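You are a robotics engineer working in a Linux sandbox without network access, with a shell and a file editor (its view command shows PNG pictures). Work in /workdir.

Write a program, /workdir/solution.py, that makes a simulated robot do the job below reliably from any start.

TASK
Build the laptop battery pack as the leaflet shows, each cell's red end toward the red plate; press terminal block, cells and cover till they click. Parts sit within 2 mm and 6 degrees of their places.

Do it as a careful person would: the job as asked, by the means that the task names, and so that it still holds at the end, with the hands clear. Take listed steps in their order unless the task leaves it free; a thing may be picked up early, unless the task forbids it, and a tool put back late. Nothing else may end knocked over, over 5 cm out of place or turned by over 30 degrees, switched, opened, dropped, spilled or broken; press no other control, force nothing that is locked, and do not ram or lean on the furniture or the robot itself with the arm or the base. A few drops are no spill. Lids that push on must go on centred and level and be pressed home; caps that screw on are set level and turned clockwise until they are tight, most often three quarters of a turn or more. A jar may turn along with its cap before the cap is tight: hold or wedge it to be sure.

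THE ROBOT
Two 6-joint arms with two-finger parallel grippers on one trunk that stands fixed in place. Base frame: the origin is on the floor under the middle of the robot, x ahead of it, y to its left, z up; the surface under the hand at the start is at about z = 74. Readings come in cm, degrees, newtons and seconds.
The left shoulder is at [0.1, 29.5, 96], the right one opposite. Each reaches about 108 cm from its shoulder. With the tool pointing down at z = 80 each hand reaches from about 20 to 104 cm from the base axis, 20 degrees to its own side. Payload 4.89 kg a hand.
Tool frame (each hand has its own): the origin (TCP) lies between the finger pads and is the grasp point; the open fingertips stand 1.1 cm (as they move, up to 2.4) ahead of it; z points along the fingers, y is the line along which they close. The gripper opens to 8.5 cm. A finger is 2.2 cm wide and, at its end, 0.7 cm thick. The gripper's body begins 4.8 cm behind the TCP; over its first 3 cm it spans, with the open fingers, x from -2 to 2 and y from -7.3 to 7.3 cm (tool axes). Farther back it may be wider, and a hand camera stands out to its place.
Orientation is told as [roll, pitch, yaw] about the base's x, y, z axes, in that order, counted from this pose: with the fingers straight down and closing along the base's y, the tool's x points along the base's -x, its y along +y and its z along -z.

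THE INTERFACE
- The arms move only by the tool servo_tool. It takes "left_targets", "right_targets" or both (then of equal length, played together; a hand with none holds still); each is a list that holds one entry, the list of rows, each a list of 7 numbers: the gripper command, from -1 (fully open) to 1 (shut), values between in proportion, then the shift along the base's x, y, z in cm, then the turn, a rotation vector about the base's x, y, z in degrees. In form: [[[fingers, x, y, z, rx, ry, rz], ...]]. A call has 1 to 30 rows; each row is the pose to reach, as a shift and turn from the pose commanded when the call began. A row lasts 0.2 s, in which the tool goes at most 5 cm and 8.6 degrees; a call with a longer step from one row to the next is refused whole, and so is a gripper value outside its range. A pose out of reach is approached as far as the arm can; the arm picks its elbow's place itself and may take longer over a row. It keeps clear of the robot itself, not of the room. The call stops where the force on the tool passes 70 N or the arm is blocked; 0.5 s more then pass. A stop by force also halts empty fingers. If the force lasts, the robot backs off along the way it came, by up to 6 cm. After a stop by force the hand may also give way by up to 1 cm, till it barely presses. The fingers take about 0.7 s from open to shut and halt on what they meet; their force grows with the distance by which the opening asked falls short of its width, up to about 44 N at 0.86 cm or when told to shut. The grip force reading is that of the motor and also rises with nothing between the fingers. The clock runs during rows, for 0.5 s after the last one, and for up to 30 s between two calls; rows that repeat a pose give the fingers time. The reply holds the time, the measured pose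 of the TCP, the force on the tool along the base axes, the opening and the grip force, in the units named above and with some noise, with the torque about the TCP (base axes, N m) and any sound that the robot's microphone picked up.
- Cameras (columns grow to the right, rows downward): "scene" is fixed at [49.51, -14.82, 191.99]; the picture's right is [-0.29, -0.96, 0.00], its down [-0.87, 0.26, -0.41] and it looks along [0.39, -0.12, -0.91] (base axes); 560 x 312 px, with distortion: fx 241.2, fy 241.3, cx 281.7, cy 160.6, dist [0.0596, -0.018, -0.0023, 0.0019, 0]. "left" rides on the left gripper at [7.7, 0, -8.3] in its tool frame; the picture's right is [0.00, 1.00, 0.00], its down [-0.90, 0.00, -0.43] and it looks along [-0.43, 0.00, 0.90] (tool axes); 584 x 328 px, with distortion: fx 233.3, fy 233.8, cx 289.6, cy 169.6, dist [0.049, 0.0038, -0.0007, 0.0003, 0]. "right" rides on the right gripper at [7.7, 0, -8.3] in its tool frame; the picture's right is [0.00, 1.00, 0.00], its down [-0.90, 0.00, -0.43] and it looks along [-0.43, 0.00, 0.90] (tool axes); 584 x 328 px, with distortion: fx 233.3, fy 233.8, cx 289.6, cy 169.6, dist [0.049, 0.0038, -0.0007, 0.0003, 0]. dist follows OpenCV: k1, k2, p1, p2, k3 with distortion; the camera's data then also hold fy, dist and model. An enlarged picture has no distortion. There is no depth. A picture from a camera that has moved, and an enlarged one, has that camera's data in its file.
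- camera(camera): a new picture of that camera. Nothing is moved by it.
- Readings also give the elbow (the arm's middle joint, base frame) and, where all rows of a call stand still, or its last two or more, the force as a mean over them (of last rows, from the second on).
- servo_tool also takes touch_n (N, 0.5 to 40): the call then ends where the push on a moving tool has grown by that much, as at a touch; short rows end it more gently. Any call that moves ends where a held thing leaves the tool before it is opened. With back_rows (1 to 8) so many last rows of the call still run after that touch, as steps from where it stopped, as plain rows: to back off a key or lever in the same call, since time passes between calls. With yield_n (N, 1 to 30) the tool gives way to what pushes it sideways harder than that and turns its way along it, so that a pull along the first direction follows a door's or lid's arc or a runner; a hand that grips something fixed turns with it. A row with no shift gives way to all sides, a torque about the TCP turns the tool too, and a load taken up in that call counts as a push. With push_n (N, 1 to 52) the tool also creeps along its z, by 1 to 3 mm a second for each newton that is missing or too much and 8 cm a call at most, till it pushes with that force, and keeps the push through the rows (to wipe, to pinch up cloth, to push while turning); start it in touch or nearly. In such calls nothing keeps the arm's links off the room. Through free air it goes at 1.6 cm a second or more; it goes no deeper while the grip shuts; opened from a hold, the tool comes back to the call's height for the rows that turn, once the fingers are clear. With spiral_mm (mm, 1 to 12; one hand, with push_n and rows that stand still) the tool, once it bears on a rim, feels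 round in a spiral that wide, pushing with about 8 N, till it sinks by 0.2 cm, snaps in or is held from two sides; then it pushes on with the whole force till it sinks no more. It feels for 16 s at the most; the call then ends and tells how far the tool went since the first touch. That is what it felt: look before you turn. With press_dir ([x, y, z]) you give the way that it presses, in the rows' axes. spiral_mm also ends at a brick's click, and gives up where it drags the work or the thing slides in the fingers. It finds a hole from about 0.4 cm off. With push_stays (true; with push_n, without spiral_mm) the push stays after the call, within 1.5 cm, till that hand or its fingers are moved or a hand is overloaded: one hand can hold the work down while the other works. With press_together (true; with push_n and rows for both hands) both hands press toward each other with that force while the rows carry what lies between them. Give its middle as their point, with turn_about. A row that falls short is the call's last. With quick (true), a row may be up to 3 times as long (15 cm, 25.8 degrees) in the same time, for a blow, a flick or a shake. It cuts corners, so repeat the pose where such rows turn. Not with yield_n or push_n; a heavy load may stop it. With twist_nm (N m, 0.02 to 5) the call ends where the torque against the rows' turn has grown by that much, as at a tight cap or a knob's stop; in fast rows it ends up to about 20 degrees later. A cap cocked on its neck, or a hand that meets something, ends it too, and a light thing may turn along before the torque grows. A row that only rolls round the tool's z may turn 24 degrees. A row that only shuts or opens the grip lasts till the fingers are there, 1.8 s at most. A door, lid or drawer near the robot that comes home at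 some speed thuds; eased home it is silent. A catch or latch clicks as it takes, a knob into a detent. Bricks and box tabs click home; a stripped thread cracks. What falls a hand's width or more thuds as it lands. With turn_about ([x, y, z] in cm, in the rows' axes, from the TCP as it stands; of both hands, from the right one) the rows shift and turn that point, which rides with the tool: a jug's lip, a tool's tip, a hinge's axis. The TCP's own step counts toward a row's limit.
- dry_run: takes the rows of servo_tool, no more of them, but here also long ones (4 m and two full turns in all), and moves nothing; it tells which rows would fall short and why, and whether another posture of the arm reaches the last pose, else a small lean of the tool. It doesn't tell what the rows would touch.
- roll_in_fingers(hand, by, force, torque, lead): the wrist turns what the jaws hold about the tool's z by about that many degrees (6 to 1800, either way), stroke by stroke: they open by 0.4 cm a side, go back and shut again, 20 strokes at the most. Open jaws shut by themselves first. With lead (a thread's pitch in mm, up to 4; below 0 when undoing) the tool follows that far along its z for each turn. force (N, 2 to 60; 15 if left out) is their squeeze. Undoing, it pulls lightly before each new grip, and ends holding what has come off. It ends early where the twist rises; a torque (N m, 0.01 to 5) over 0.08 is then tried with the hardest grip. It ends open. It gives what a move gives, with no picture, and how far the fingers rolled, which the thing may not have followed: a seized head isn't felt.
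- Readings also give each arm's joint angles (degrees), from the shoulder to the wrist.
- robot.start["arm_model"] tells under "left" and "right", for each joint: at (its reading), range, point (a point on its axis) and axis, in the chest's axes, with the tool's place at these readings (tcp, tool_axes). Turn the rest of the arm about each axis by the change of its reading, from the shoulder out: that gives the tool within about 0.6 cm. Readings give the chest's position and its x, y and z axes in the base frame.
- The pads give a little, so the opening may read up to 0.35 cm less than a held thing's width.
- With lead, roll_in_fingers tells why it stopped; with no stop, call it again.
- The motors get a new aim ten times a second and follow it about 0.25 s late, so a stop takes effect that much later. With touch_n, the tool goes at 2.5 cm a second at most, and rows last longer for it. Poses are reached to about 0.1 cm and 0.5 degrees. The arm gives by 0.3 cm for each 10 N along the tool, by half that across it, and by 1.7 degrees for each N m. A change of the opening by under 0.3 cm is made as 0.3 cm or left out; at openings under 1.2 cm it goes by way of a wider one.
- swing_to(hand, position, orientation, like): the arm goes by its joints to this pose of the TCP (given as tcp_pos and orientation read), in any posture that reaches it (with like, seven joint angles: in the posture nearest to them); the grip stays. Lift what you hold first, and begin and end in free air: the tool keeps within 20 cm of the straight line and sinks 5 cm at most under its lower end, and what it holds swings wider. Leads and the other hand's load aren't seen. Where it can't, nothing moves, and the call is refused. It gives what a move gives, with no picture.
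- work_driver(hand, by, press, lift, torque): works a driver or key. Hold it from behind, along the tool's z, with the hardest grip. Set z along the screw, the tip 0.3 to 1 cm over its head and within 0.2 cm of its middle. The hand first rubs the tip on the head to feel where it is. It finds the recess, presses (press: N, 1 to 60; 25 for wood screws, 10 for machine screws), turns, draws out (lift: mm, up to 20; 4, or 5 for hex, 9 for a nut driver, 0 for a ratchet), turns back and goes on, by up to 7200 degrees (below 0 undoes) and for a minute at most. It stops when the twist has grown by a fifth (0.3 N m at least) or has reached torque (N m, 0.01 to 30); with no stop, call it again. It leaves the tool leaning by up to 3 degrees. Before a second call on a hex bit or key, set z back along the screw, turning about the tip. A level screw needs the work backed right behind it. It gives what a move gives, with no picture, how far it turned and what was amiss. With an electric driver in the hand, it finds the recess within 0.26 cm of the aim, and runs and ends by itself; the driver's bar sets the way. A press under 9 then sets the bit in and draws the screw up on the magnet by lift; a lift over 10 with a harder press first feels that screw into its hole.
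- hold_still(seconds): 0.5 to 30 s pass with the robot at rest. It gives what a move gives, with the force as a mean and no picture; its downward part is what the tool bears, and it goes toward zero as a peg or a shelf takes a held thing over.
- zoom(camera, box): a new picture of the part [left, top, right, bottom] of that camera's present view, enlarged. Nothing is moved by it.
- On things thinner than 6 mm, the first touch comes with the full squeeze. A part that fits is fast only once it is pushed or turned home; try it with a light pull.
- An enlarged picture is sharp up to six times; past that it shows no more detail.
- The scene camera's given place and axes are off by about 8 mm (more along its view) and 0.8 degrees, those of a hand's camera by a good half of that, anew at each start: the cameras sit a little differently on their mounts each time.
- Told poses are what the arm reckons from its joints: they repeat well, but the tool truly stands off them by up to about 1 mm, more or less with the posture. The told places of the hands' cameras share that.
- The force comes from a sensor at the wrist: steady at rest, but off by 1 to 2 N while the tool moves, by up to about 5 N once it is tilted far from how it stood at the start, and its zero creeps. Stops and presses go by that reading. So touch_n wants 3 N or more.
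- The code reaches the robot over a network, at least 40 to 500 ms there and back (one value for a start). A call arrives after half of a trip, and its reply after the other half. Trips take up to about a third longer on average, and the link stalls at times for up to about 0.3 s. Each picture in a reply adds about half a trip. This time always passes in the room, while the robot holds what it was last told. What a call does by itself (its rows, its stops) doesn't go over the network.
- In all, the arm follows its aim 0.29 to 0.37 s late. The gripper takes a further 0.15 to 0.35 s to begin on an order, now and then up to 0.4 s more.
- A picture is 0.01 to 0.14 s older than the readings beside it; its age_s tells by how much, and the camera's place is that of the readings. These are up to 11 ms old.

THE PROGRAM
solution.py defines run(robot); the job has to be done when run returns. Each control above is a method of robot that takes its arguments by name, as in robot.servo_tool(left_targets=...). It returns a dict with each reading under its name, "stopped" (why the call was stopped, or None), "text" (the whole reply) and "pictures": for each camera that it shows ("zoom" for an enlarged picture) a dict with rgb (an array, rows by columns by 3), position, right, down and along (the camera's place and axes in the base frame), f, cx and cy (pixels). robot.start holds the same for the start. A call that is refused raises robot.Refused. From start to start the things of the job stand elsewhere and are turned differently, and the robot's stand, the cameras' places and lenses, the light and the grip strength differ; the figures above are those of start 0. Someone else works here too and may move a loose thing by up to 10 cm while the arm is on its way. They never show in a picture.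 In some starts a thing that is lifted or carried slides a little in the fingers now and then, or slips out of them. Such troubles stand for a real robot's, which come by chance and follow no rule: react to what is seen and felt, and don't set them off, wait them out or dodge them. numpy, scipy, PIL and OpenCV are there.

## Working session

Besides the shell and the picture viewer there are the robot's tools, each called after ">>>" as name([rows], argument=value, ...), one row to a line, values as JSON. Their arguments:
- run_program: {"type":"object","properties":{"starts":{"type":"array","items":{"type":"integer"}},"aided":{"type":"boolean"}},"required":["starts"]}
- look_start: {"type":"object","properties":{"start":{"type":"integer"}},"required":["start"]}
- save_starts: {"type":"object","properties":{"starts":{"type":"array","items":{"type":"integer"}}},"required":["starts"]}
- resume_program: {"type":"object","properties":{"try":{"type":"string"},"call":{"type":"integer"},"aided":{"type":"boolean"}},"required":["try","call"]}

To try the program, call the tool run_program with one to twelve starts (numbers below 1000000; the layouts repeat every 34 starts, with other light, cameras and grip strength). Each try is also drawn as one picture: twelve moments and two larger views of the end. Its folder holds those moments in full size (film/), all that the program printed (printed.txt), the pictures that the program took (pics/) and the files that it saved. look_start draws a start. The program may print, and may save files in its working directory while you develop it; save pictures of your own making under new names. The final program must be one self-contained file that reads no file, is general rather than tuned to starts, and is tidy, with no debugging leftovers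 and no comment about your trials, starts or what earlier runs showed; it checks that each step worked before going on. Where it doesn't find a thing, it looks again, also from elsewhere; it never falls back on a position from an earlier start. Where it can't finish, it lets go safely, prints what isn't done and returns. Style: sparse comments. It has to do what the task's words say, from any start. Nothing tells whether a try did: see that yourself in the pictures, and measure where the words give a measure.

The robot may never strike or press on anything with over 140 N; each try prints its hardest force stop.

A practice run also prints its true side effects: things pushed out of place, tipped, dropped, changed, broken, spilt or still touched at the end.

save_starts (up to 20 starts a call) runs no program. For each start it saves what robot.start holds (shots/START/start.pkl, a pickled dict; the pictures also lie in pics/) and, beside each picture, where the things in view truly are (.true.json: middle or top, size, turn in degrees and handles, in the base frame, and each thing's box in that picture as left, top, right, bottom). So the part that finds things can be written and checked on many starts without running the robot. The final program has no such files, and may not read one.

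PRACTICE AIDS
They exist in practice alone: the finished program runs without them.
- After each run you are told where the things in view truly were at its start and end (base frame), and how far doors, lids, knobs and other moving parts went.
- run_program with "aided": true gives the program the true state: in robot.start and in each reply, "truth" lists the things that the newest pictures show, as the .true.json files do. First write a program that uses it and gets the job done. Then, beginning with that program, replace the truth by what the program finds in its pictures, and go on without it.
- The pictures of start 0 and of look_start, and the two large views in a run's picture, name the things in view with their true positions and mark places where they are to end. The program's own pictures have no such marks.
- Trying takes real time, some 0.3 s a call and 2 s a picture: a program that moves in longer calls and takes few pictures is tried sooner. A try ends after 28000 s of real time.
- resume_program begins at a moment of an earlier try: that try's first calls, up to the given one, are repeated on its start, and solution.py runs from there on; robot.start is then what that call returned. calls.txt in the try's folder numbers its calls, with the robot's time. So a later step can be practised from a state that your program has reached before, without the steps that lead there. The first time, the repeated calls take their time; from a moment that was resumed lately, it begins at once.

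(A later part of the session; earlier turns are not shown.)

```bash
cd /workdir && cat dev/p1_core.py
```

```text
"""Builds the laptop battery pack with the right arm and its camera. Units: cm, degrees, N."""
from copy import copy
from itertools import product

import cv2
import numpy as np
from scipy.optimize import least_squares
from scipy.spatial.transform import Rotation

BENCH_Z = 74.0
UP = np.array([0.0, 0.0, 1.0])

# Shell frame: on its floor, x toward the terminals, y toward the board's channel.
FLOOR = 0.63
PLATE_PITCH = 7.0
ROW_Y = 1.075
CHANNEL_Y = 2.65
RIB_TOP = 0.8
SHELL_MIDDLE = (1.0, 0.475)
MARKS = [(kind, bay * PLATE_PITCH + dx, row * ROW_Y)
         for bay in (-1, 0, 1) for kind, dx in (("-", -1.917), ("+", 1.807)) for row in (-1, 1)]


class Failed(Exception):
    """A step that could not be finished."""


class Dropped(Exception):
    """The held part has left the fingers."""


def wrap(angle):
    return (angle + 180.0) % 360.0 - 180.0


def unit(v):
    return v / np.maximum(np.linalg.norm(v, axis=-1, keepdims=True), 1e-9)


def turned(rotation_vector):
    return Rotation.from_rotvec(rotation_vector, degrees=True).as_matrix()


def swing(a, b):
    """The shortest turn, as a rotation vector, from one direction to another."""
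    normal = np.cross(a, b)
    return unit(normal) * np.degrees(np.arctan2(np.linalg.norm(normal), np.dot(a, b)))


class Pose:
    def __init__(self, p, R):
        self.p, self.R = np.array(p, float), np.array(R, float)

    def __matmul__(self, other):
        if isinstance(other, Pose):
            return Pose(self.p + self.R @ other.p, self.R @ other.R)
        return np.asarray(other, float) @ self.R.T + self.p

    def inv(self):
        return Pose(-self.R.T @ self.p, self.R.T)

    def nudged(self, d):
        """Shifted and turned along its own axes."""
        return self @ Pose(d[:3], turned(d[3:6]))

    def raised(self, dz):
        return Pose(self.p + [0, 0, dz], self.R)

    def levelled(self):
        return at(*self.p, self.yaw)

    def turn_to(self, other):
        return Rotation.from_matrix(other.R @ self.R.T).as_rotvec(degrees=True)

    def near(self, other, distance, angle):
        return np.linalg.norm(other.p - self.p) < distance and np.linalg.norm(self.turn_to(other)) < angle

    @property
    def tilt(self):
        return float(np.linalg.norm(swing(UP, self.R[:, 2])))

    @property
    def yaw(self):
        return float(np.degrees(np.arctan2(self.R[1, 0], self.R[0, 0])))


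def at(x=0.0, y=0.0, z=0.0, yaw=0.0, pitch=0.0, roll=0.0):
    return Pose((x, y, z), Rotation.from_euler("xyz", (roll, pitch, yaw), degrees=True).as_matrix())


def told_camera(picture):
    return Pose(picture["position"], np.array([picture[k] for k in ("right", "down", "along")]).T)


class View:
    """An enlarged (undistorted) picture with the pose of its camera."""

    def __init__(self, picture, correction, cast, grip, opening, shell=None):
        self.rgb = cv2.GaussianBlur(np.float32(picture["rgb"] / cast), (0, 0), 0.7)
        self.f, self.centre = picture["f"], np.array([picture["cx"], picture["cy"]])
        self.told = told_camera(picture)
        self.camera = self.told @ correction
        self.grip, self.shell = grip, shell
        self.clear = self.past_fingers(opening)

    def past_fingers(self, opening):
        """1 where the hand's own fingers hide nothing."""
        clear = np.ones(self.rgb.shape[:2], np.float32)
        for low, high in finger_boxes(opening, 0.05):
            box = (low + high) / 2 + corners(1, 1, -1, 1) * (high - low) / 2
            for side in (-1, 1):
                uv = np.clip(self.project(self.grip @ (box * (1, side, 1))), -2e4, 2e4)
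                cv2.fillConvexPoly(clear, cv2.convexHull(np.round(uv).astype(np.int32)), 0)
        return clear

    def sunk(self, points):
        """Which of these points are hidden down in the board's channel."""
        if self.shell is None:
            return np.zeros(len(points), bool)
        return (np.abs(self.shell.inv() @ points - (0, CHANNEL_Y, 0)) < (6.0, 0.4, RIB_TOP)).all(1)

    def unmasked(self):
        view = copy(self)
        view.clear = np.ones_like(self.clear)
        return view

    def project(self, points):
        q = self.camera.inv() @ points
        return q[..., :2] / np.maximum(q[..., 2:], 0.1) * self.f + self.centre

    def sample(self, uv):
        """Colours at these pixels, and whether they are in plain view."""
        u, v = np.asarray(uv, np.float32).transpose(2, 0, 1)
        return (cv2.remap(self.rgb, u, v, cv2.INTER_LINEAR, borderMode=cv2.BORDER_REPLICATE),
                cv2.remap(self.clear, u, v, cv2.INTER_LINEAR, borderValue=0) > 0.99)

    def rays(self, uv):
        return np.concatenate([(uv - self.centre) / self.f, np.ones_like(uv[..., :1])], -1) @ self.camera.R.T

    def flat(self, frame, half_x, half_y, scale):
        """The frame's xy plane seen square on (columns along x, rows along y) and where it is in view."""
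        return self.sample(self.project(frame @ plane_grid(half_x, half_y, scale)))


def plane_grid(half_x, half_y, scale):
    nx, ny = int(round(half_x * scale)), int(round(half_y * scale))
    x, y = np.meshgrid(np.arange(-nx, nx + 1) / scale, np.arange(-ny, ny + 1) / scale)
    return np.dstack([x, y, np.zeros_like(x)])


def tip_depth(opening):
    """How far the fingertips stand below the TCP."""
    return float(np.interp(opening, [0, 1.25, 2.1, 3.0, 4.2, 5.4, 6.4, 7.5, 8.5],
                           [2.39, 2.41, 2.38, 2.34, 2.19, 2.0, 1.79, 1.47, 1.07]))


def finger_boxes(opening, margin=0.0):
    """Pad, back and knuckle of the finger on the grip frame's +y side, as lowest and highest corners."""
    y, z = opening / 2, -tip_depth(opening)
    boxes = (((-1.1, y, z), (1.1, y + 0.65, z + 3.8)),
             ((-1.1, y + 0.6, z + 0.62), (1.1, y + 1.28, z + 3.8)),
             ((-1.8, y, z + 3.7), (1.8, y + 1.4, z + 5.0)),
             ((-1.0, y + 1.2, z + 3.8), (1.0, y + 3.2, z + 5.2)),
             ((-1.8, min(y, 1.5), z + 5.0), (1.8, max(y + 3.5, 6.0), 7.0)))
    return [(np.subtract(low, margin), np.add(high, margin)) for low, high in boxes]


class Hand:
    """One arm. Its grip frame sits at the TCP: x away from the camera, y across the jaws, z up the tool."""

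    def __init__(self, robot, side):
        self.robot, self.side, self.reply = robot, side, robot.start
        model = robot.start["arm_model"][side]
        point, axis = np.array(model["point"]), np.array(model["axis"])
        self.shoulder = point[0] + robot.start["chest position"]
        self.arm_length = np.linalg.norm(point[3] - point[0]) + np.linalg.norm(point[4] - point[3])
        self.wrist_offset = (point[5] - point[4]) @ axis[1]
        self.wrist_length = abs((point[6] - point[5]) @ axis[5])
        self.tool_length = abs((model["tcp"] - point[5]) @ axis[6])
        self.lens = robot.start["pictures"][side]
        self.mount = self.pose.inv() @ told_camera(self.lens)
        self.correction, self.cast = at(), np.ones(3)
        self.aim = self.numbers(self.pose)
        self.fingers, self.empty_below, self.clicks = -1.0, None, 0

    def read(self, name):
        return np.array(self.reply[f"{self.side}_{name}"], float)

    @property
    def pose(self):
        return at(*self.read("tcp_pos"), *self.read("orientation")[::-1])

    @property
    def commanded(self):
        return self.posed(self.aim)

    @property
    def opening(self):
        return float(self.read("width"))

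    @property
    def holding(self):
        return self.empty_below is not None

    def wrist(self, pose):
        """From the shoulder: the wrist's middle and the forearm's end. Also the way that the wrist's link points."""
        middle = pose @ (0, 0, self.tool_length) - self.shoulder
        first = np.arctan2(middle[1], middle[0]) - np.arcsin(np.clip(self.wrist_offset / np.hypot(*middle[:2]), -1, 1))
        lateral = np.array([-np.sin(first), np.cos(first), 0])
        link = unit(np.cross(lateral, pose.R[:, 2]))
        return middle, middle - self.wrist_offset * lateral - self.wrist_length * link, link

    def posture(self, pose):
        """The reach that the arm has to spare in this pose, and the angle of its last joint."""
        _, end, link = self.wrist(pose)
        x, _, up = pose.R.T
        return self.arm_length - np.linalg.norm(end), np.degrees(np.arctan2(x @ np.cross(up, link), x @ link))

    def limbs(self, pose):
        """Points along the wrist and the forearm."""
        middle, end, _ = self.wrist(pose)
        elbow = (end + UP * np.sqrt(max(self.arm_length ** 2 - end @ end, 0))) / 2
        return self.shoulder + np.array([middle] + [end + k * (elbow - end) for k in (0, 0.25, 0.5, 0.75)])

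    def reaches(self, pose, margin=0.7):
        spare, last = self.posture(pose)
        return spare > margin and abs(last) < 168

    def within_reach(self, pose):
        """The pose, drawn in and turned back as far as the arm needs."""
        while self.posture(pose)[0] < 1.0:
            pose = Pose(pose.p + 0.5 * unit((self.shoulder - pose.p) * (1, 1, 0)), pose.R)
        last = self.posture(pose)[1]
        return pose @ at(yaw=np.clip(last, -167, 167) - last)

    def numbers(self, pose):
        """Place, tilt and spin, the spin counted so that the last joint stays between its stops."""
        tilt = swing(UP, pose.R[:, 2])
        spin, last = Pose(pose.p, turned(-tilt) @ pose.R).yaw, self.posture(pose)[1]
        return np.r_[pose.p, tilt[:2], last + wrap(spin - last)]

    @staticmethod
    def posed(numbers):
        return Pose(numbers[:3], turned([*numbers[3:5], 0]) @ at(yaw=numbers[5]).R)

    def follow_reading(self):
        self.aim = self.numbers(self.pose)

    def note(self, reply):
        self.reply = {**self.reply, **reply}
        self.clicks += sum(line.startswith("heard") and ("snap" in line or "click" in line)
                           for line in reply["text"].split("\n"))

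    def play(self, aims, **options):
        start = self.commanded
        rows = [[float(v) for v in (self.fingers, *(a[:3] - start.p), *start.turn_to(self.posed(a)))] for a in aims]
        self.note(self.robot.servo_tool(**{f"{self.side}_targets": [rows]}, **options))
        stopped = self.reply["stopped"]
        self.aim = aims[-1]
        if stopped or "push_n" in options or not self.pose.near(self.commanded, 0.6, 2.0):
            self.follow_reading()
        if self.holding and ("left the tool" in (stopped or "") or self.opening < self.empty_below):
            self.empty_below = None
            raise Dropped
        return stopped

    def steps(self, goals, step):
        """Rows from the present aim through the goals; the last one is repeated so that the arm settles."""
        aims, last = [], self.aim
        for goal in goals:
            d = goal - last
            n = int(np.ceil(max(np.linalg.norm(d[:3]) / step, (np.linalg.norm(d[3:5]) + abs(d[5])) / 8.0) - 0.01))
            aims += [last + d * k / n for k in range(1, n + 1)]
            last = goal
        return aims + [last]

    def move(self, *poses, step=4.0, **options):
        """Straight lines through the poses; returns why it stopped early, if it did."""
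        aims = [self.numbers(pose) for pose in poses]
        while aims:
            aims, n = self.steps(aims, step), 1
            while n < min(30, len(aims)) and np.abs(aims[n][3:] - self.aim[3:]).sum() < 160:
                n += 1
            stopped = self.play(aims[:n], **options)
            if stopped:
                return stopped
            aims = aims[n:-1]
        return None

    def touch(self, pose, force=4.0, step=0.25):
        return self.move(pose, step=step, touch_n=force)

    def press(self, force):
        self.play([self.aim] * 7, push_n=force)

    def load_at(self, pose):
        """Goes to a pose close by and gives the upward force on the tool there."""
        self.play([self.numbers(pose)] * 3)
        return self.read("wrist_force")[2]

    def aim_fingers(self, opening):
        """The opening that the fingers take with the next move."""
        self.fingers, self.empty_below = float(np.clip(1 - 2 * opening / 8.5, -1, 1)), None

    def set_opening(self, opening):
        self.aim_fingers(opening)
        self.play([self.aim] * 3)

    def grasp(self, width, down_to=0.0):
        """Shuts the fingers; whether they hold something of this width."""
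        self.set_opening(down_to)
        if (width + down_to) / 2 < self.opening < width + 0.4:
            self.empty_below = (width + down_to) / 2
        return self.holding

    def camera_at(self, grip):
        return grip @ self.mount @ self.correction

    def facing(self, point, yaw, pitch, distance):
        """The grip pose from which the camera looks straight at the point."""
        grip = at(yaw=yaw, pitch=pitch)
        return self.within_reach(Pose(point - self.camera_at(grip) @ (0, 0, distance), grip.R))

    def zoom(self, box, shell=None):
        box = [float(v) for v in box]
        self.note(self.robot.zoom(camera=self.side, box=box))
        return View(self.reply["pictures"]["zoom"], self.correction, self.cast, self.pose, self.opening, shell)

    def look(self, points, shell=None):
        """A picture enlarged on these points."""
        q = self.camera_at(self.pose).inv() @ np.asarray(points, float)
        xy = q[:, :2] / np.maximum(q[:, 2:], 1.0)
        bend = self.lens.get("dist", [0.0])[0]
        uv = xy * (1 + bend * (xy ** 2).sum(1, keepdims=True)) * self.lens["f"] + [self.lens["cx"], self.lens["cy"]]
        size = np.array(self.lens["rgb"].shape[1::-1], float)
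        low, high = np.clip(uv.min(0) - 8, 0, size), np.clip(uv.max(0) + 8, 0, size)
        half = size / 2 * np.clip(((high - low) / size).max(), 1 / 6, 1)
        middle = np.clip((low + high) / 2, half, size - half)
        return self.zoom([*(middle - half), *(middle + half)], shell)


def corners(half_x, half_y, *heights):
    return np.array([(sx * half_x, sy * half_y, z) for sx in (-1, 1) for sy in (-1, 1) for z in heights or (0,)])


# ---------------------------------------------------------------- finding the shell

def paint(half_x, half_y, scale, boxes, yaw=0.0):
    """A soft-edged picture of rectangles (x, y, half x, half y, value), turned by yaw."""
    q = at(yaw=-yaw) @ plane_grid(half_x, half_y, scale)
    picture = np.zeros(q.shape[:2], np.float32)
    for x, y, hx, hy, value in boxes:
        cover = (np.clip((hx - np.abs(q[..., 0] - x)) * scale + 0.5, 0, 1)
                 * np.clip((hy - np.abs(q[..., 1] - y)) * scale + 0.5, 0, 1))
        picture += (cover * (value - picture)).astype(np.float32)
    return picture


def mark_boxes(kind, x=0.0, y=0.0):
    return [(x, y, 0.62, 0.125, 1), (x, y, 0.125, 0.62, 1)] if kind == "+" else [(x, y, 0.485, 0.125, 1)]


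def mark_channel(rgb, kind):
    return np.ascontiguousarray(rgb[..., 0] - rgb[..., 1] if kind == "+" else rgb[..., 2])


def peak(score, scale):
    """The best value of a match and its offset from the middle, finer than a pixel."""
    row, column = np.unravel_index(np.argmax(score), score.shape)
    offset = []
    for line, i in ((score[row], column), (score[:, column], row)):
        fine = 0.0
        if 0 < i < len(line) - 1:
            fine = 0.5 * (line[i - 1] - line[i + 1]) / min(line[i - 1] - 2 * line[i] + line[i + 1], -1e-9)
        offset.append((i + fine - (len(line) - 1) / 2) / scale)
    return float(score[row, column]), offset


def match_shell(view, frame, reach, yaws, scale):
    """Slides the pattern of plus and minus marks over the frame's plane."""
    best = (-1.0, frame)
    patterns = {kind: cv2.GaussianBlur(paint(10.0, 2.0, scale, [
        b for k, x, y in MARKS if k == kind for b in mark_boxes(k, x, y)]), (0, 0), 1.0) for kind in "+-"}
    for yaw in yaws:
        plane = frame @ at(yaw=yaw)
        rgb, seen = view.flat(plane, 10.0 + reach, 2.0 + reach, scale)
        rgb[~seen] = np.median(rgb[seen], axis=0) if seen.any() else 0
        score = sum(np.nan_to_num(cv2.matchTemplate(mark_channel(rgb, kind), patterns[kind], cv2.TM_CCOEFF_NORMED))
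                    for kind in "+-") / 2
        value, offset = peak(score, scale)
        if value > best[0]:
            best = (value, plane @ at(*offset))
    return best


def read_marks(view, shell):
    """Pairs of (mark in the shell's frame, ray from the camera) for the marks in plain view."""
    found = []
    for kind, x, y in MARKS:
        half_y = 0.66 if kind == "+" else 0.3
        rgb, seen = view.flat(shell @ at(x, y), 1.0, half_y + 0.2, 40)
        pattern = cv2.GaussianBlur(paint(0.8, half_y, 40, mark_boxes(kind)), (0, 0), 1.5)
        value, offset = peak(cv2.matchTemplate(mark_channel(rgb, kind), pattern, cv2.TM_CCOEFF_NORMED), 40)
        if seen.all() and value > 0.88 and max(np.abs(offset)) < 0.19:
            ray = view.camera.inv() @ (shell @ (x + offset[0], y + offset[1], 0))
            found.append((np.array([x, y, 0.0]), ray[:2] / ray[2]))
    return found


def adjust(sightings, shell, floor_z=None):
    """The camera's true seat on its mount and the shell's pose, from marks seen in several poses."""
    def misses(x):
        correction, frame = at().nudged(x[:6]), shell @ at(*x[6:])
        out = [x[:6] * 0.01, [0.0 if floor_z is None else 5 * (frame.p[2] - floor_z)]]
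        for told, marks in sightings:
            q = (told @ correction).inv() @ (frame @ np.array([m[0] for m in marks]))
            out.append((q[:, :2] - np.array([m[1] for m in marks]) * q[:, 2:]).ravel())
        return np.concatenate(out)

    fit = least_squares(misses, np.zeros(10), loss="soft_l1", f_scale=0.02)
    return at().nudged(fit.x[:6]), shell @ at(*fit.x[6:]), float(np.std(fit.fun[7:]))


def match_near(view, shell):
    """The marks' best match near this pose, at any height, since the camera's own is in doubt."""
    return max((match_shell(view, shell.raised(dz), 3.0, np.arange(-3, 3.1, 1.0), 8) for dz in np.arange(-2.1, 2.2, 0.3)),
               key=lambda match: match[0])


def sight_marks(views, shell):
    """Corrects the views' cameras by the marks; gives the sightings and their scatter."""
    planes = [match_near(view, shell)[1] for view in views]
    for _ in range(2):
        sightings = [(view.told, read_marks(view, plane)) for view, plane in zip(views, planes)]
        sightings = [(told, marks) for told, marks in sightings if len(marks) >= 4]
        if len(sightings) < 5:
            return sightings, np.inf
        correction, found, scatter = adjust(sightings, shell)
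        planes = [found] * len(views)
        for view in views:
            view.camera = view.told @ correction
    return sightings, scatter


def find_shell(hand):
    """Yields rough poses of the shell, each from another outlook."""
    for x, y in ((54, -30), (62, -20), (44, -30), (58, -45), (54, -5), (50, -20)):
        hand.move(at(x, y, 114))
        view = hand.zoom([90, 10, 494, 237])
        value, shell = match_shell(view, at(x + 14, y, BENCH_Z + FLOOR), 32, np.arange(-180, 180, 3.0), 4)
        if value > 0.4 and match_near(hand.look(shell @ corners(13, 4)), shell)[0] > 0.6:
            yield shell


def calibrate(hand):
    """Finds the shell's pose, and with it the camera's seat and colour cast."""
    for shell in find_shell(hand):
        across = min((wrap(shell.yaw + turn) for turn in (-90, 90)), key=abs)
        views = []
        for x, turn, pitch, distance in ((0, 90, 25, 22), (0, 90, 0, 18), (-8, 0, 0, 16), (0, 0, 0, 17), (8, 0, 0, 16),
                                         (0, -90, 0, 18), (0, -90, 25, 22), (0, 0, -20, 24)):
            if not hand.move(hand.facing(shell @ (x, 0, 0), across + turn, pitch, distance)):
                views.append(hand.look(shell @ (corners(10.5, 2.5) if turn == 0 else corners(7, 2.5))))
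        sightings, scatter = sight_marks(views, shell)
        if scatter < 0.05:
            break
    else:
        raise Failed("the shell was not found")
    hand.correction, shell, _ = adjust(sightings, shell)
    floor = shell @ np.array([[(x, y, 0) for x in (-7, 0, 7)] for y in (-ROW_Y, ROW_Y)])
    greys = np.concatenate([rgb[seen] for rgb, seen in (view.sample(view.project(floor)) for view in views)])
    hand.cast = np.median(greys / greys[:, 1:2], axis=0) / (1.01, 1.0, 1.02)
    rib = at(*shell.p[:2], shell.p[2] + RIB_TOP + tip_depth(0), across)
    hand.set_opening(0)
    hand.move(rib.raised(4.0), rib.raised(1.0))
    touched = hand.touch(rib.raised(-0.9), 3.0, 0.2)
    if touched:
        hand.press(4.0)
    floor_z = shell.p[2] + hand.pose.p[2] - rib.p[2]
    hand.move(rib.raised(5))
    if touched and abs(floor_z - shell.p[2]) < 0.4:
        hand.correction, shell, _ = adjust(sightings, shell, floor_z)
    return shell
```

```bash
cd /workdir && cat dev/p2_see.py
```

```text
# ---------------------------------------------------------------- seeing the parts

CELL_RADIUS, CELL_BAND = 0.91, 2.22
LABEL = [(-9.5, -2.0), (3.5, -2.0), (3.5, 2.0), (-9.5, 2.0)]
ARROW = [(9.0, -1.0), (11.4, 0.0), (9.0, 1.0)]


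class Part:
    """A part's own frame: at its middle, x along it (toward a cell's red end, the cover's arrow), z up."""

    def __init__(self, name, paint, size):
        self.name, self.paint, self.half = name, paint, np.array(size) / 2

    def box(self, margin=0.0):
        x, y, z = self.half + margin
        return corners(x, y, -z, z)


RED, BLUE, LINK = (Part(name, paint, (4.18, 0.34, 1.7)) for name, paint in (
    ("plus plate", "red"), ("minus plate", "blue"), ("link plate", "yellow")))
BOARD = Part("protection board", "green", (11.0, 0.18, 1.7))
BLOCK = Part("terminal block", "pale", (2.6, 1.3, 1.5))
CELL = Part("cell", "teal", (6.5, 2 * CELL_RADIUS, 2 * CELL_RADIUS))
COVER = Part("cover", "dark", (24.8, 5.6, 1.2))


def ramp(value, zero, one):
    return np.clip((value - zero) / (one - zero), 0, 1)


def likeness(rgb, paint):
    """0 to 1: how well the colours go with a paint, whatever the shade."""
    r, g, b = np.moveaxis(rgb + 6, -1, 0)
    cool, warm = (g - r) / (g + r), (g - b) / (g + b)
    if paint == "red":
        return ramp(cool, -0.19, -0.32)
    if paint == "yellow":
        return ramp(warm + 0.8 * cool, 0.125, 0.23) * ramp(cool, 0.03, -0.01) * ramp(cool, -0.25, -0.18)
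    if paint == "blue":
        return ramp(warm, -0.07, -0.15) * ramp(b - r, 12, 25)
    if paint == "teal":
        return ramp(cool, 0.03, 0.16) * ramp(warm, -0.08, -0.02)
    if paint == "green":
        return ramp(cool, 0.02, 0.08) * ramp(warm, 0.0, 0.05)
    if paint == "bright":
        return b / 150
    if paint == "pale":
        return 2.5 * np.log(b)
    grey = ramp(np.abs(r - b) / (r + b), 0.19, 0.1) * ramp(np.abs(cool), 0.1, 0.06)
    return grey * ramp(g, *{"white": (90, 200), "dark": (180, 120)}[paint])


def segment(paint, a, b, inner, crease=False):
    """Edge samples: (paint on the inner side, is it a crease, points, tangents, steps toward that side)."""
    a, b = np.array(a, float), np.array(b, float)
    length = np.linalg.norm(b - a)
    n = int(np.clip(length / 0.4 + 3, 4, 16))
    points = a + (b - a) * np.linspace(0, 1, n + 2)[1:-1, None]
    return paint, crease, points, np.tile(unit(b - a), (n, 1)), np.tile(unit(inner - (a + b) / 2), (n, 1))


def arc(paint, x, radius, first, last, axial, radial):
    angle = np.linspace(first, last, 11)[1:-1]
    out = np.c_[0 * angle, np.cos(angle), np.sin(angle)]
    return paint, False, out * radius + (x, 0, 0), np.cross((1, 0, 0), out), out * radial + (axial, 0, 0)


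def polygon(paint, points):
    points = np.array(points, float)
    return [segment(paint, a, b, points.mean(0)) for a, b in zip(points, np.roll(points, -1, 0))]


def box_outline(part, eye, creases=True, bevel=0.03):
    edges = []
    for a in range(3):
        b, c = (a + 1) % 3, (a + 2) % 3
        for sb, sc in ((-1, -1), (-1, 1), (1, -1), (1, 1)):
            sign = np.zeros(3)
            sign[[b, c]] = sb, sc
            facing = int((sign * eye > part.half).sum())
            if facing == 1 or facing == 2 and creases:
                middle, along = sign * (part.half - bevel), np.eye(3)[a]
                out = unit(np.cross(along, eye - middle)) if facing == 1 else unit(sign)
                out *= np.sign(out @ sign)
                middle = middle + bevel * out
                reach = along * part.half
                edges.append(segment(part.paint, middle - reach, middle + reach, middle - sign, facing == 2))
    return edges


def cell_outline(eye):
    length, radius = CELL.half[0], CELL_RADIUS
    front = np.arctan2(eye[2], eye[1])
    spread = np.arccos(min(radius / np.hypot(*eye[1:]), 1.0))
    edges = [arc("red", CELL_BAND, radius, front - spread, front + spread, 1, 0)]
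    for angle in (front - spread, front + spread):
        rim = np.array([0, np.cos(angle), np.sin(angle)]) * radius
        for paint, first, last in (("teal", -length, CELL_BAND - 0.1), ("red", CELL_BAND, length - 0.1)):
            edges.append(segment(paint, rim + (first, 0, 0), rim + (last, 0, 0), ((first + last) / 2, 0, 0)))
    for paint, end, cap in (("teal", -1, 0.7), ("red", 1, 0.755)):
        if end * eye[0] > length:
            edges.append(arc(paint, end * length, cap, front - spread, front + spread, 0, 1))
        else:
            edges.append(arc(paint, end * (length - 0.055), radius - 0.02, front - spread, front + spread, -end, 0))
    return edges


def outline(part, eye):
    """The edges of a part that show from this point of its own frame."""
    if part is CELL:
        return cell_outline(eye)
    edges = box_outline(part, eye, creases=part is not COVER)
    z = part.half[2]
    if part is COVER and eye[2] > z:
        edges += polygon("white", [(*p, z) for p in LABEL]) + polygon("white", [(*p, z) for p in ARROW])
    return edges


def find_edges(view, part, pose, reach):
    """Searches across each edge of the model. Gives the points in plain view, the normals of the
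    planes from the camera through the edges found there, and how much each one counts (0: none found)."""
    edges = outline(part, pose.inv() @ view.camera.p)
    points, tangents, inward = (np.concatenate([e[k] for e in edges]) for k in (2, 3, 4))
    paints, creases = (np.concatenate([[e[k]] * len(e[2]) for e in edges]) for k in (0, 1))
    uv = view.project(pose @ points)
    along = unit(view.project(pose @ (points + 0.01 * tangents)) - uv)
    across = along[:, ::-1] * (1, -1)
    across *= np.where(((view.project(pose @ (points + 0.01 * inward)) - uv) * across).sum(1) > 0, -1, 1)[:, None]
    scale = view.f / np.linalg.norm(pose @ points - view.camera.p, axis=1)
    step = np.maximum(reach * scale / 16, 0.7)[:, None]
    index = np.arange(-20, 21)
    rgb, seen = view.sample(uv[:, None] + (step * index)[..., None] * across[:, None])
    like = np.zeros(seen.shape)
    for paint in set(paints):
        like[paints == paint] = likeness(rgb[paints == paint], paint)

    def shifted(values, k):
        return values[:, 4 + k:37 + k]

    inner, outer = (sum(shifted(like, side * k) for k in (2, 3, 4)) / 3 for side in (-1, 1))
    slope = np.pad(np.linalg.norm(rgb[:, 2:] - rgb[:, :-2], axis=2), ((0, 0), (1, 1)))
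    before, here, after = (shifted(slope, k) for k in (-1, 0, 1))
    fits = np.where(creases[:, None], np.minimum(inner, outer), inner - outer)
    if part is BLOCK:
        fits = np.minimum(np.abs(inner - outer), 1)
    usable = shifted(seen, -3) & shifted(seen, 3) & (here >= before) & (here > after) & (fits > 0.25) & (here > 4)
    offset = step * index[4:-4] / scale[:, None]
    score = usable * fits * np.sqrt(here) * np.exp(-0.8 * (offset / reach) ** 2)
    rows, best = np.arange(len(uv)), score.argmax(1)
    fine = 0.5 * (before - after)[rows, best] / np.minimum((before - 2 * here + after)[rows, best], -1e-6)
    found = uv + step * (best - 16 + np.clip(fine, -1, 1))[:, None] * across
    normals = unit(np.cross(view.rays(found), view.rays(found + along)))
    counts = (score[rows, best] > 1e-3) * np.where(creases, 0.4, 1.0)
    keep = ((counts > 0) | seen[:, 20] & ~creases) & ~view.sunk(pose @ points)
    return points[keep], normals[keep], counts[keep]


def track(part, pose, views, slack, reaches=(0.5, 0.25, 0.12), axes=None):
    """Fits the part's edges to the views. slack: how far it may be off along and about the axes
    (level ones by default). Gives the pose and the share of its edges that were found there."""
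    axes = at(yaw=pose.yaw).R if axes is None else axes
    stiffness = 0.03 / (np.array(slack, float) * np.repeat([1, np.pi / 180], 3))
    start, change, share = pose, np.zeros(6), 0.0
    for reach in reaches:
        if any((np.abs(pose.inv() @ view.camera.p) < part.half + 1).all() for view in views):
            return pose, 0.0
        found = [(*find_edges(view, part, pose, reach), view.camera.p) for view in views]
        points, normals, counts = (np.concatenate([f[k] for f in found]) for k in range(3))
        eyes = np.concatenate([np.tile(f[3], (len(f[0]), 1)) for f in found])
        if (counts > 0).sum() < 4:
            return pose, 0.0
        for softness in (0.6, 0.4, 0.25, 0.25):
            miss = ((pose @ points - eyes) * normals).sum(1)
            weight = np.sqrt(counts) / (1 + (miss / (softness * reach)) ** 2)
            rows = np.c_[normals @ axes, np.cross(points @ pose.R.T, normals) @ axes] * weight[:, None]
            firm = stiffness * max(1.0, reach / 0.25)
            change += np.linalg.lstsq(np.r_[rows, np.diag(firm)], -np.r_[miss * weight, firm * change], rcond=None)[0]
            pose = Pose(start.p + axes @ change[:3], turned(np.degrees(axes @ change[3:])) @ start.R)
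        miss = ((pose @ points - eyes) * normals).sum(1)
        share = float(((counts > 0) & (np.abs(miss) < max(0.06, 0.3 * reach))).mean())
    return pose, share


def patterns(part):
    """How a part looks from above, as (roll, height of its top, weight, tests).
    A test is a paint, rectangles (x, y, half x, half y) that have it, and such as have not."""
    x = part.half[0]
    if part is CELL:
        around = [(-3.9, 0, 0.4, 0.7), (2.9, 0, 0.4, 0.7), (0, -1.3, 2, 0.1), (0, 1.3, 2, 0.1)]
        return [(0, 1.2, 1.0, [("teal", [(-0.5, 0, 2.6, 0.7)], around), ("red", [(2.7, 0, 0.35, 0.7)], [(1.4, 0, 0.3, 0.7)])])]
    if part is COVER:
        bare = [(6.2, 0, 2.3, 2.4), (-11, 0, 1.1, 2.4)]
        return [(0, 1.2, 1.0, [("white", [(-3, 0, 6.3, 1.8), (9.7, 0, 0.6, 0.5)], bare),
                               ("dark", bare, [(0, -3.9, x, 0.4), (0, 3.9, x, 0.4)])])]
    if part is BLOCK:
        return [(0, height, weight,
                 [("bright", [(side * (end - 0.35), 0, 0.25, 0.5)], [(side * (end + 0.6), 0, 0.2, 0.6)]) for side in (-1, 1)]
                 + [("bright", [(0, side * 0.25, end - 0.1, 0.3)], [(0, side * 1.3, end, 0.2)]) for side in (-1, 1)])
                for end, height, weight in ((x, 1.4, 1.0), (0.7, 2 * x, 0.75))]
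    stretches = [(k * x * 0.38, x * 0.17) for k in range(-2, 3)]
    on_edge = [(part.paint, [(at_x, 0, half, 0.15)], [(at_x, side * 1.3, half, 0.9) for side in (-1, 1)])
               for at_x, half in stretches]
    flat = [(part.paint, [(at_x, side * 0.7, half, 0.12)], [(at_x, side * 1.5, half, 0.3)])
            for at_x, half in stretches[::2] for side in (-1, 1)]
    return [(0, 1.5, 1.0, on_edge), (90, 0.4, 1.3, flat)]


def mosaic(views, frame, half_x, half_y, scale):
    """The frame's plane, each spot from the camera that looks most squarely on it; its points; which are seen."""
    points = frame @ plane_grid(half_x, half_y, scale)
    picture, nearest = np.zeros(points.shape, np.float32), np.full(points.shape[:2], np.inf)
    for view in views:
        rgb, seen = view.sample(view.project(points))
        distance = np.linalg.norm(points - view.camera.p, axis=2)
        better = seen & (distance < nearest)
        picture[better], nearest[better] = rgb[better], distance[better]
    seen = nearest < np.inf
    picture[~seen] = np.median(picture[seen], axis=0)
    return picture, points, seen


def spot(part, views, frame, half_x, half_y):
    """Rough poses of such parts over an area of the bench, as (score, pose), the best first."""
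    scale, yaw_step = (4, 4) if part is COVER else (7, 4 if part is BOARD else 10)
    size = part.half[0] + 1.3
    best = yaws = rolls = 0.0
    for roll, height, weight, tests in patterns(part):
        rgb, points, _ = mosaic(views, frame.raised(height), half_x, half_y, scale)
        layers = {colour: np.float32(likeness(rgb, colour)) for colour, _, _ in tests}
        for yaw in range(0, 360 if part in (CELL, COVER) else 180, yaw_step):
            score = 1.0
            for colour, *groups in tests:
                has, has_not = (paint(size, size, scale, [(*box, 1) for box in group], yaw) for group in groups)
                kernel = has / has.sum() - has_not / has_not.sum()
                score = score * np.maximum(cv2.filter2D(layers[colour], -1, kernel, borderType=cv2.BORDER_CONSTANT), 0)
            score = weight * score ** (1 / len(tests))
            yaws, rolls = np.where(score > best, yaw, yaws), np.where(score > best, roll, rolls)
            best = np.maximum(best, score)
    found = []
    while best.max() > 0.2 and len(found) < 14:
        i = np.unravel_index(best.argmax(), best.shape)
        level = at(*points[i][:2], frame.p[2], frame.yaw + yaws[i])
        pose = level @ at(roll=rolls[i])
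        found.append((float(best[i]), pose.raised(frame.p[2] - lowest(part, pose))))
        extent = np.abs(at(roll=rolls[i]).R @ part.half)[:2]
        best[(np.abs(level.inv() @ points)[..., :2] < extent * (1.2, 1) + 0.6).all(2)] = 0
    return found


def upright(part, pose):
    """Of the poses in which the part looks the same, the one whose z is the most nearly up."""
    if part is CELL:
        return at(*pose.p, pose.yaw, -np.degrees(np.arcsin(np.clip(pose.R[2, 0], -1, 1))))
    if part not in (BLOCK, COVER) and pose.R[2, 2] < 0:
        return pose @ at(roll=180)
    return pose


def contacts_agree(views, pose):
    """-1 to 1: whether the block shows its striped contacts where this pose puts them, and only there."""
    x, y, z = BLOCK.half
    along = np.arange(-1.05, 1.05, 0.03)
    strips = [((0, k * y / 2, side * z), (0, 0, side), side > 0 > k) for side in (-1, 1) for k in (-1, 1)]
    strips += [((0, side * y, k * z / 2), (0, side, 0), side < 0 < k) for side in (-1, 1) for k in (-1, 1)]
    total = 0.0
    for view in views:
        for middle, normal, striped in strips:
            rgb, seen = view.sample(view.project(pose @ (middle + along[None, :, None] * (1, 0, 0))))
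            if seen.all() and unit(pose.inv() @ view.camera.p) @ normal > 0.25:
                blue = rgb[0, :, 2] + 6
                ripple = abs((blue - blue.mean()) @ np.exp(2j * np.pi * along / 0.3)) / blue.sum()
                shown = ramp(ripple, 0.03, 0.08)
                total += 2 * shown - 1 if striped else -shown
    return float(np.clip(total / len(views), -1, 1))


def lowest(part, pose):
    """The height of the part's lowest point."""
    if part is CELL:
        return pose.p[2] - CELL_RADIUS - abs(pose.R[2, 0]) * CELL.half[0]
    return (pose @ part.box())[:, 2].min()


def attitudes(part):
    """How a part may lie, as (yaw, pitch, roll, height over the bench): at rest on a face, and propped up."""
    if part is CELL:
        return [(0, 0, 0, 0), (0, 0, 0, 0.5)], list(product((0, 180), (0, -15, 15), (0,), (0.2, 0.8, 1.6, 2.3)))
    if part is COVER:
        return [(0, 0, 0, 0)], [(0, pitch, roll, lift) for pitch, roll in ((0, 0), (0, -15), (0, 15), (-5, 0), (5, 0))
                                for lift in (0.3, 0.9, 1.6, 2.3)]
    if part is BLOCK:
        ways = [(yaw, 0, roll) for roll in (0, 90, 180, 270) for yaw in (0, 180)]
        ways += [(yaw, pitch, 0) for pitch in (90, -90) for yaw in (0, 90, 180, 270)]
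        return [(*way, 0) for way in ways], [(*way, lift) for way in ways for lift in (0.6, 1.4)]
    slopes = (0, -8, 8) if part is BOARD else (0, -25, 25)
    return ([(0, 0, 0, 0.5), (0, 0, 90, 0), (0, 0, 0, 0)],
            [(0, pitch, roll, lift) for pitch in slopes for roll in (0, 90, 45, -45) for lift in (0, 0.6, 1.4, 2.3)])


def agreement(part, pose, views):
    """The share of the part's edges that the views show in this pose."""
    return track(part, pose, views, (0.03, 0.03, 0.03, 0.5, 0.5, 0.5), (0.12,))[1]


def painted(view, part, pose):
    """The share of the part's top along which its paint shows."""
    top = [[(x, y, part.half[2]) for y in np.arange(-0.2, 0.21, 0.04)] for x in np.linspace(-0.9, 0.9, 19) * part.half[0]]
    rgb, seen = view.sample(view.project(pose @ top))
    return float(((likeness(rgb, part.paint) > 0.4) & seen).any(1).mean())


def overlap(part, pose, cloud):
    """How deep these points would reach into the part."""
    q = np.abs(pose.inv() @ cloud)
    if part is CELL:
        q[:, 1], q[:, 2] = np.hypot(q[:, 1], q[:, 2]), 0
    return (part.half - q).min(1).max()


def recognise(part, views, rough, hints, bench_z, solid):
    """The part's pose, however it lies, and how well it agrees with the views. It can't reach into solid points."""
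    def start_from(yaw, pitch, roll, lift):
        start = at(0, 0, 0, rough.yaw + yaw, pitch, roll)
        z = bench_z + lift - lowest(part, start)
        return Pose(eye + (rough.p - eye) * (z - eye[2]) / (rough.p[2] - eye[2]), start.R)

    def fitted(start, slack, doubt, reaches=(0.9, 0.5, 0.25)):
        pose, share = track(part, start, views, slack, reaches)
        if share < 0.3:
            return share - 1, pose
        pose, share = track(part, upright(part, pose), views, np.array(slack) / 2, (0.25, 0.12))
        share -= doubt + 0.5 * max(bench_z - 0.15 - lowest(part, pose), 0)
        if part is not COVER:
            share -= max(overlap(part, pose, solid) - 0.3, 0)
        if part is BLOCK:
            middle, _ = views[-1].sample(views[-1].project(pose.p[None, None]))
            share += 0.2 * contacts_agree(views, pose) - 0.4 * max(likeness(middle, paint).max() for paint in ("teal", "red"))
        return share, pose

    eye, (resting, propped) = views[-1].camera.p, attitudes(part)
    fits = [fitted(start_from(*way), (1, 1, 0.05, 0.5, 0.5, 15), 0.0) for way in resting]
    fits += [fitted(hint, (0.4, 0.4, 0.3, 8, 8, 8), 0.04, (0.4,)) for hint in (rough, *hints)]
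    if max(fit[0] for fit in fits) < 0.8:
        fits += [fitted(start_from(*way), (1, 1, 0.4, 15, 10, 15), 0.08) for way in propped]
    share, pose = max(fits, key=lambda fit: fit[0])
    return upright(part, pose), share
```

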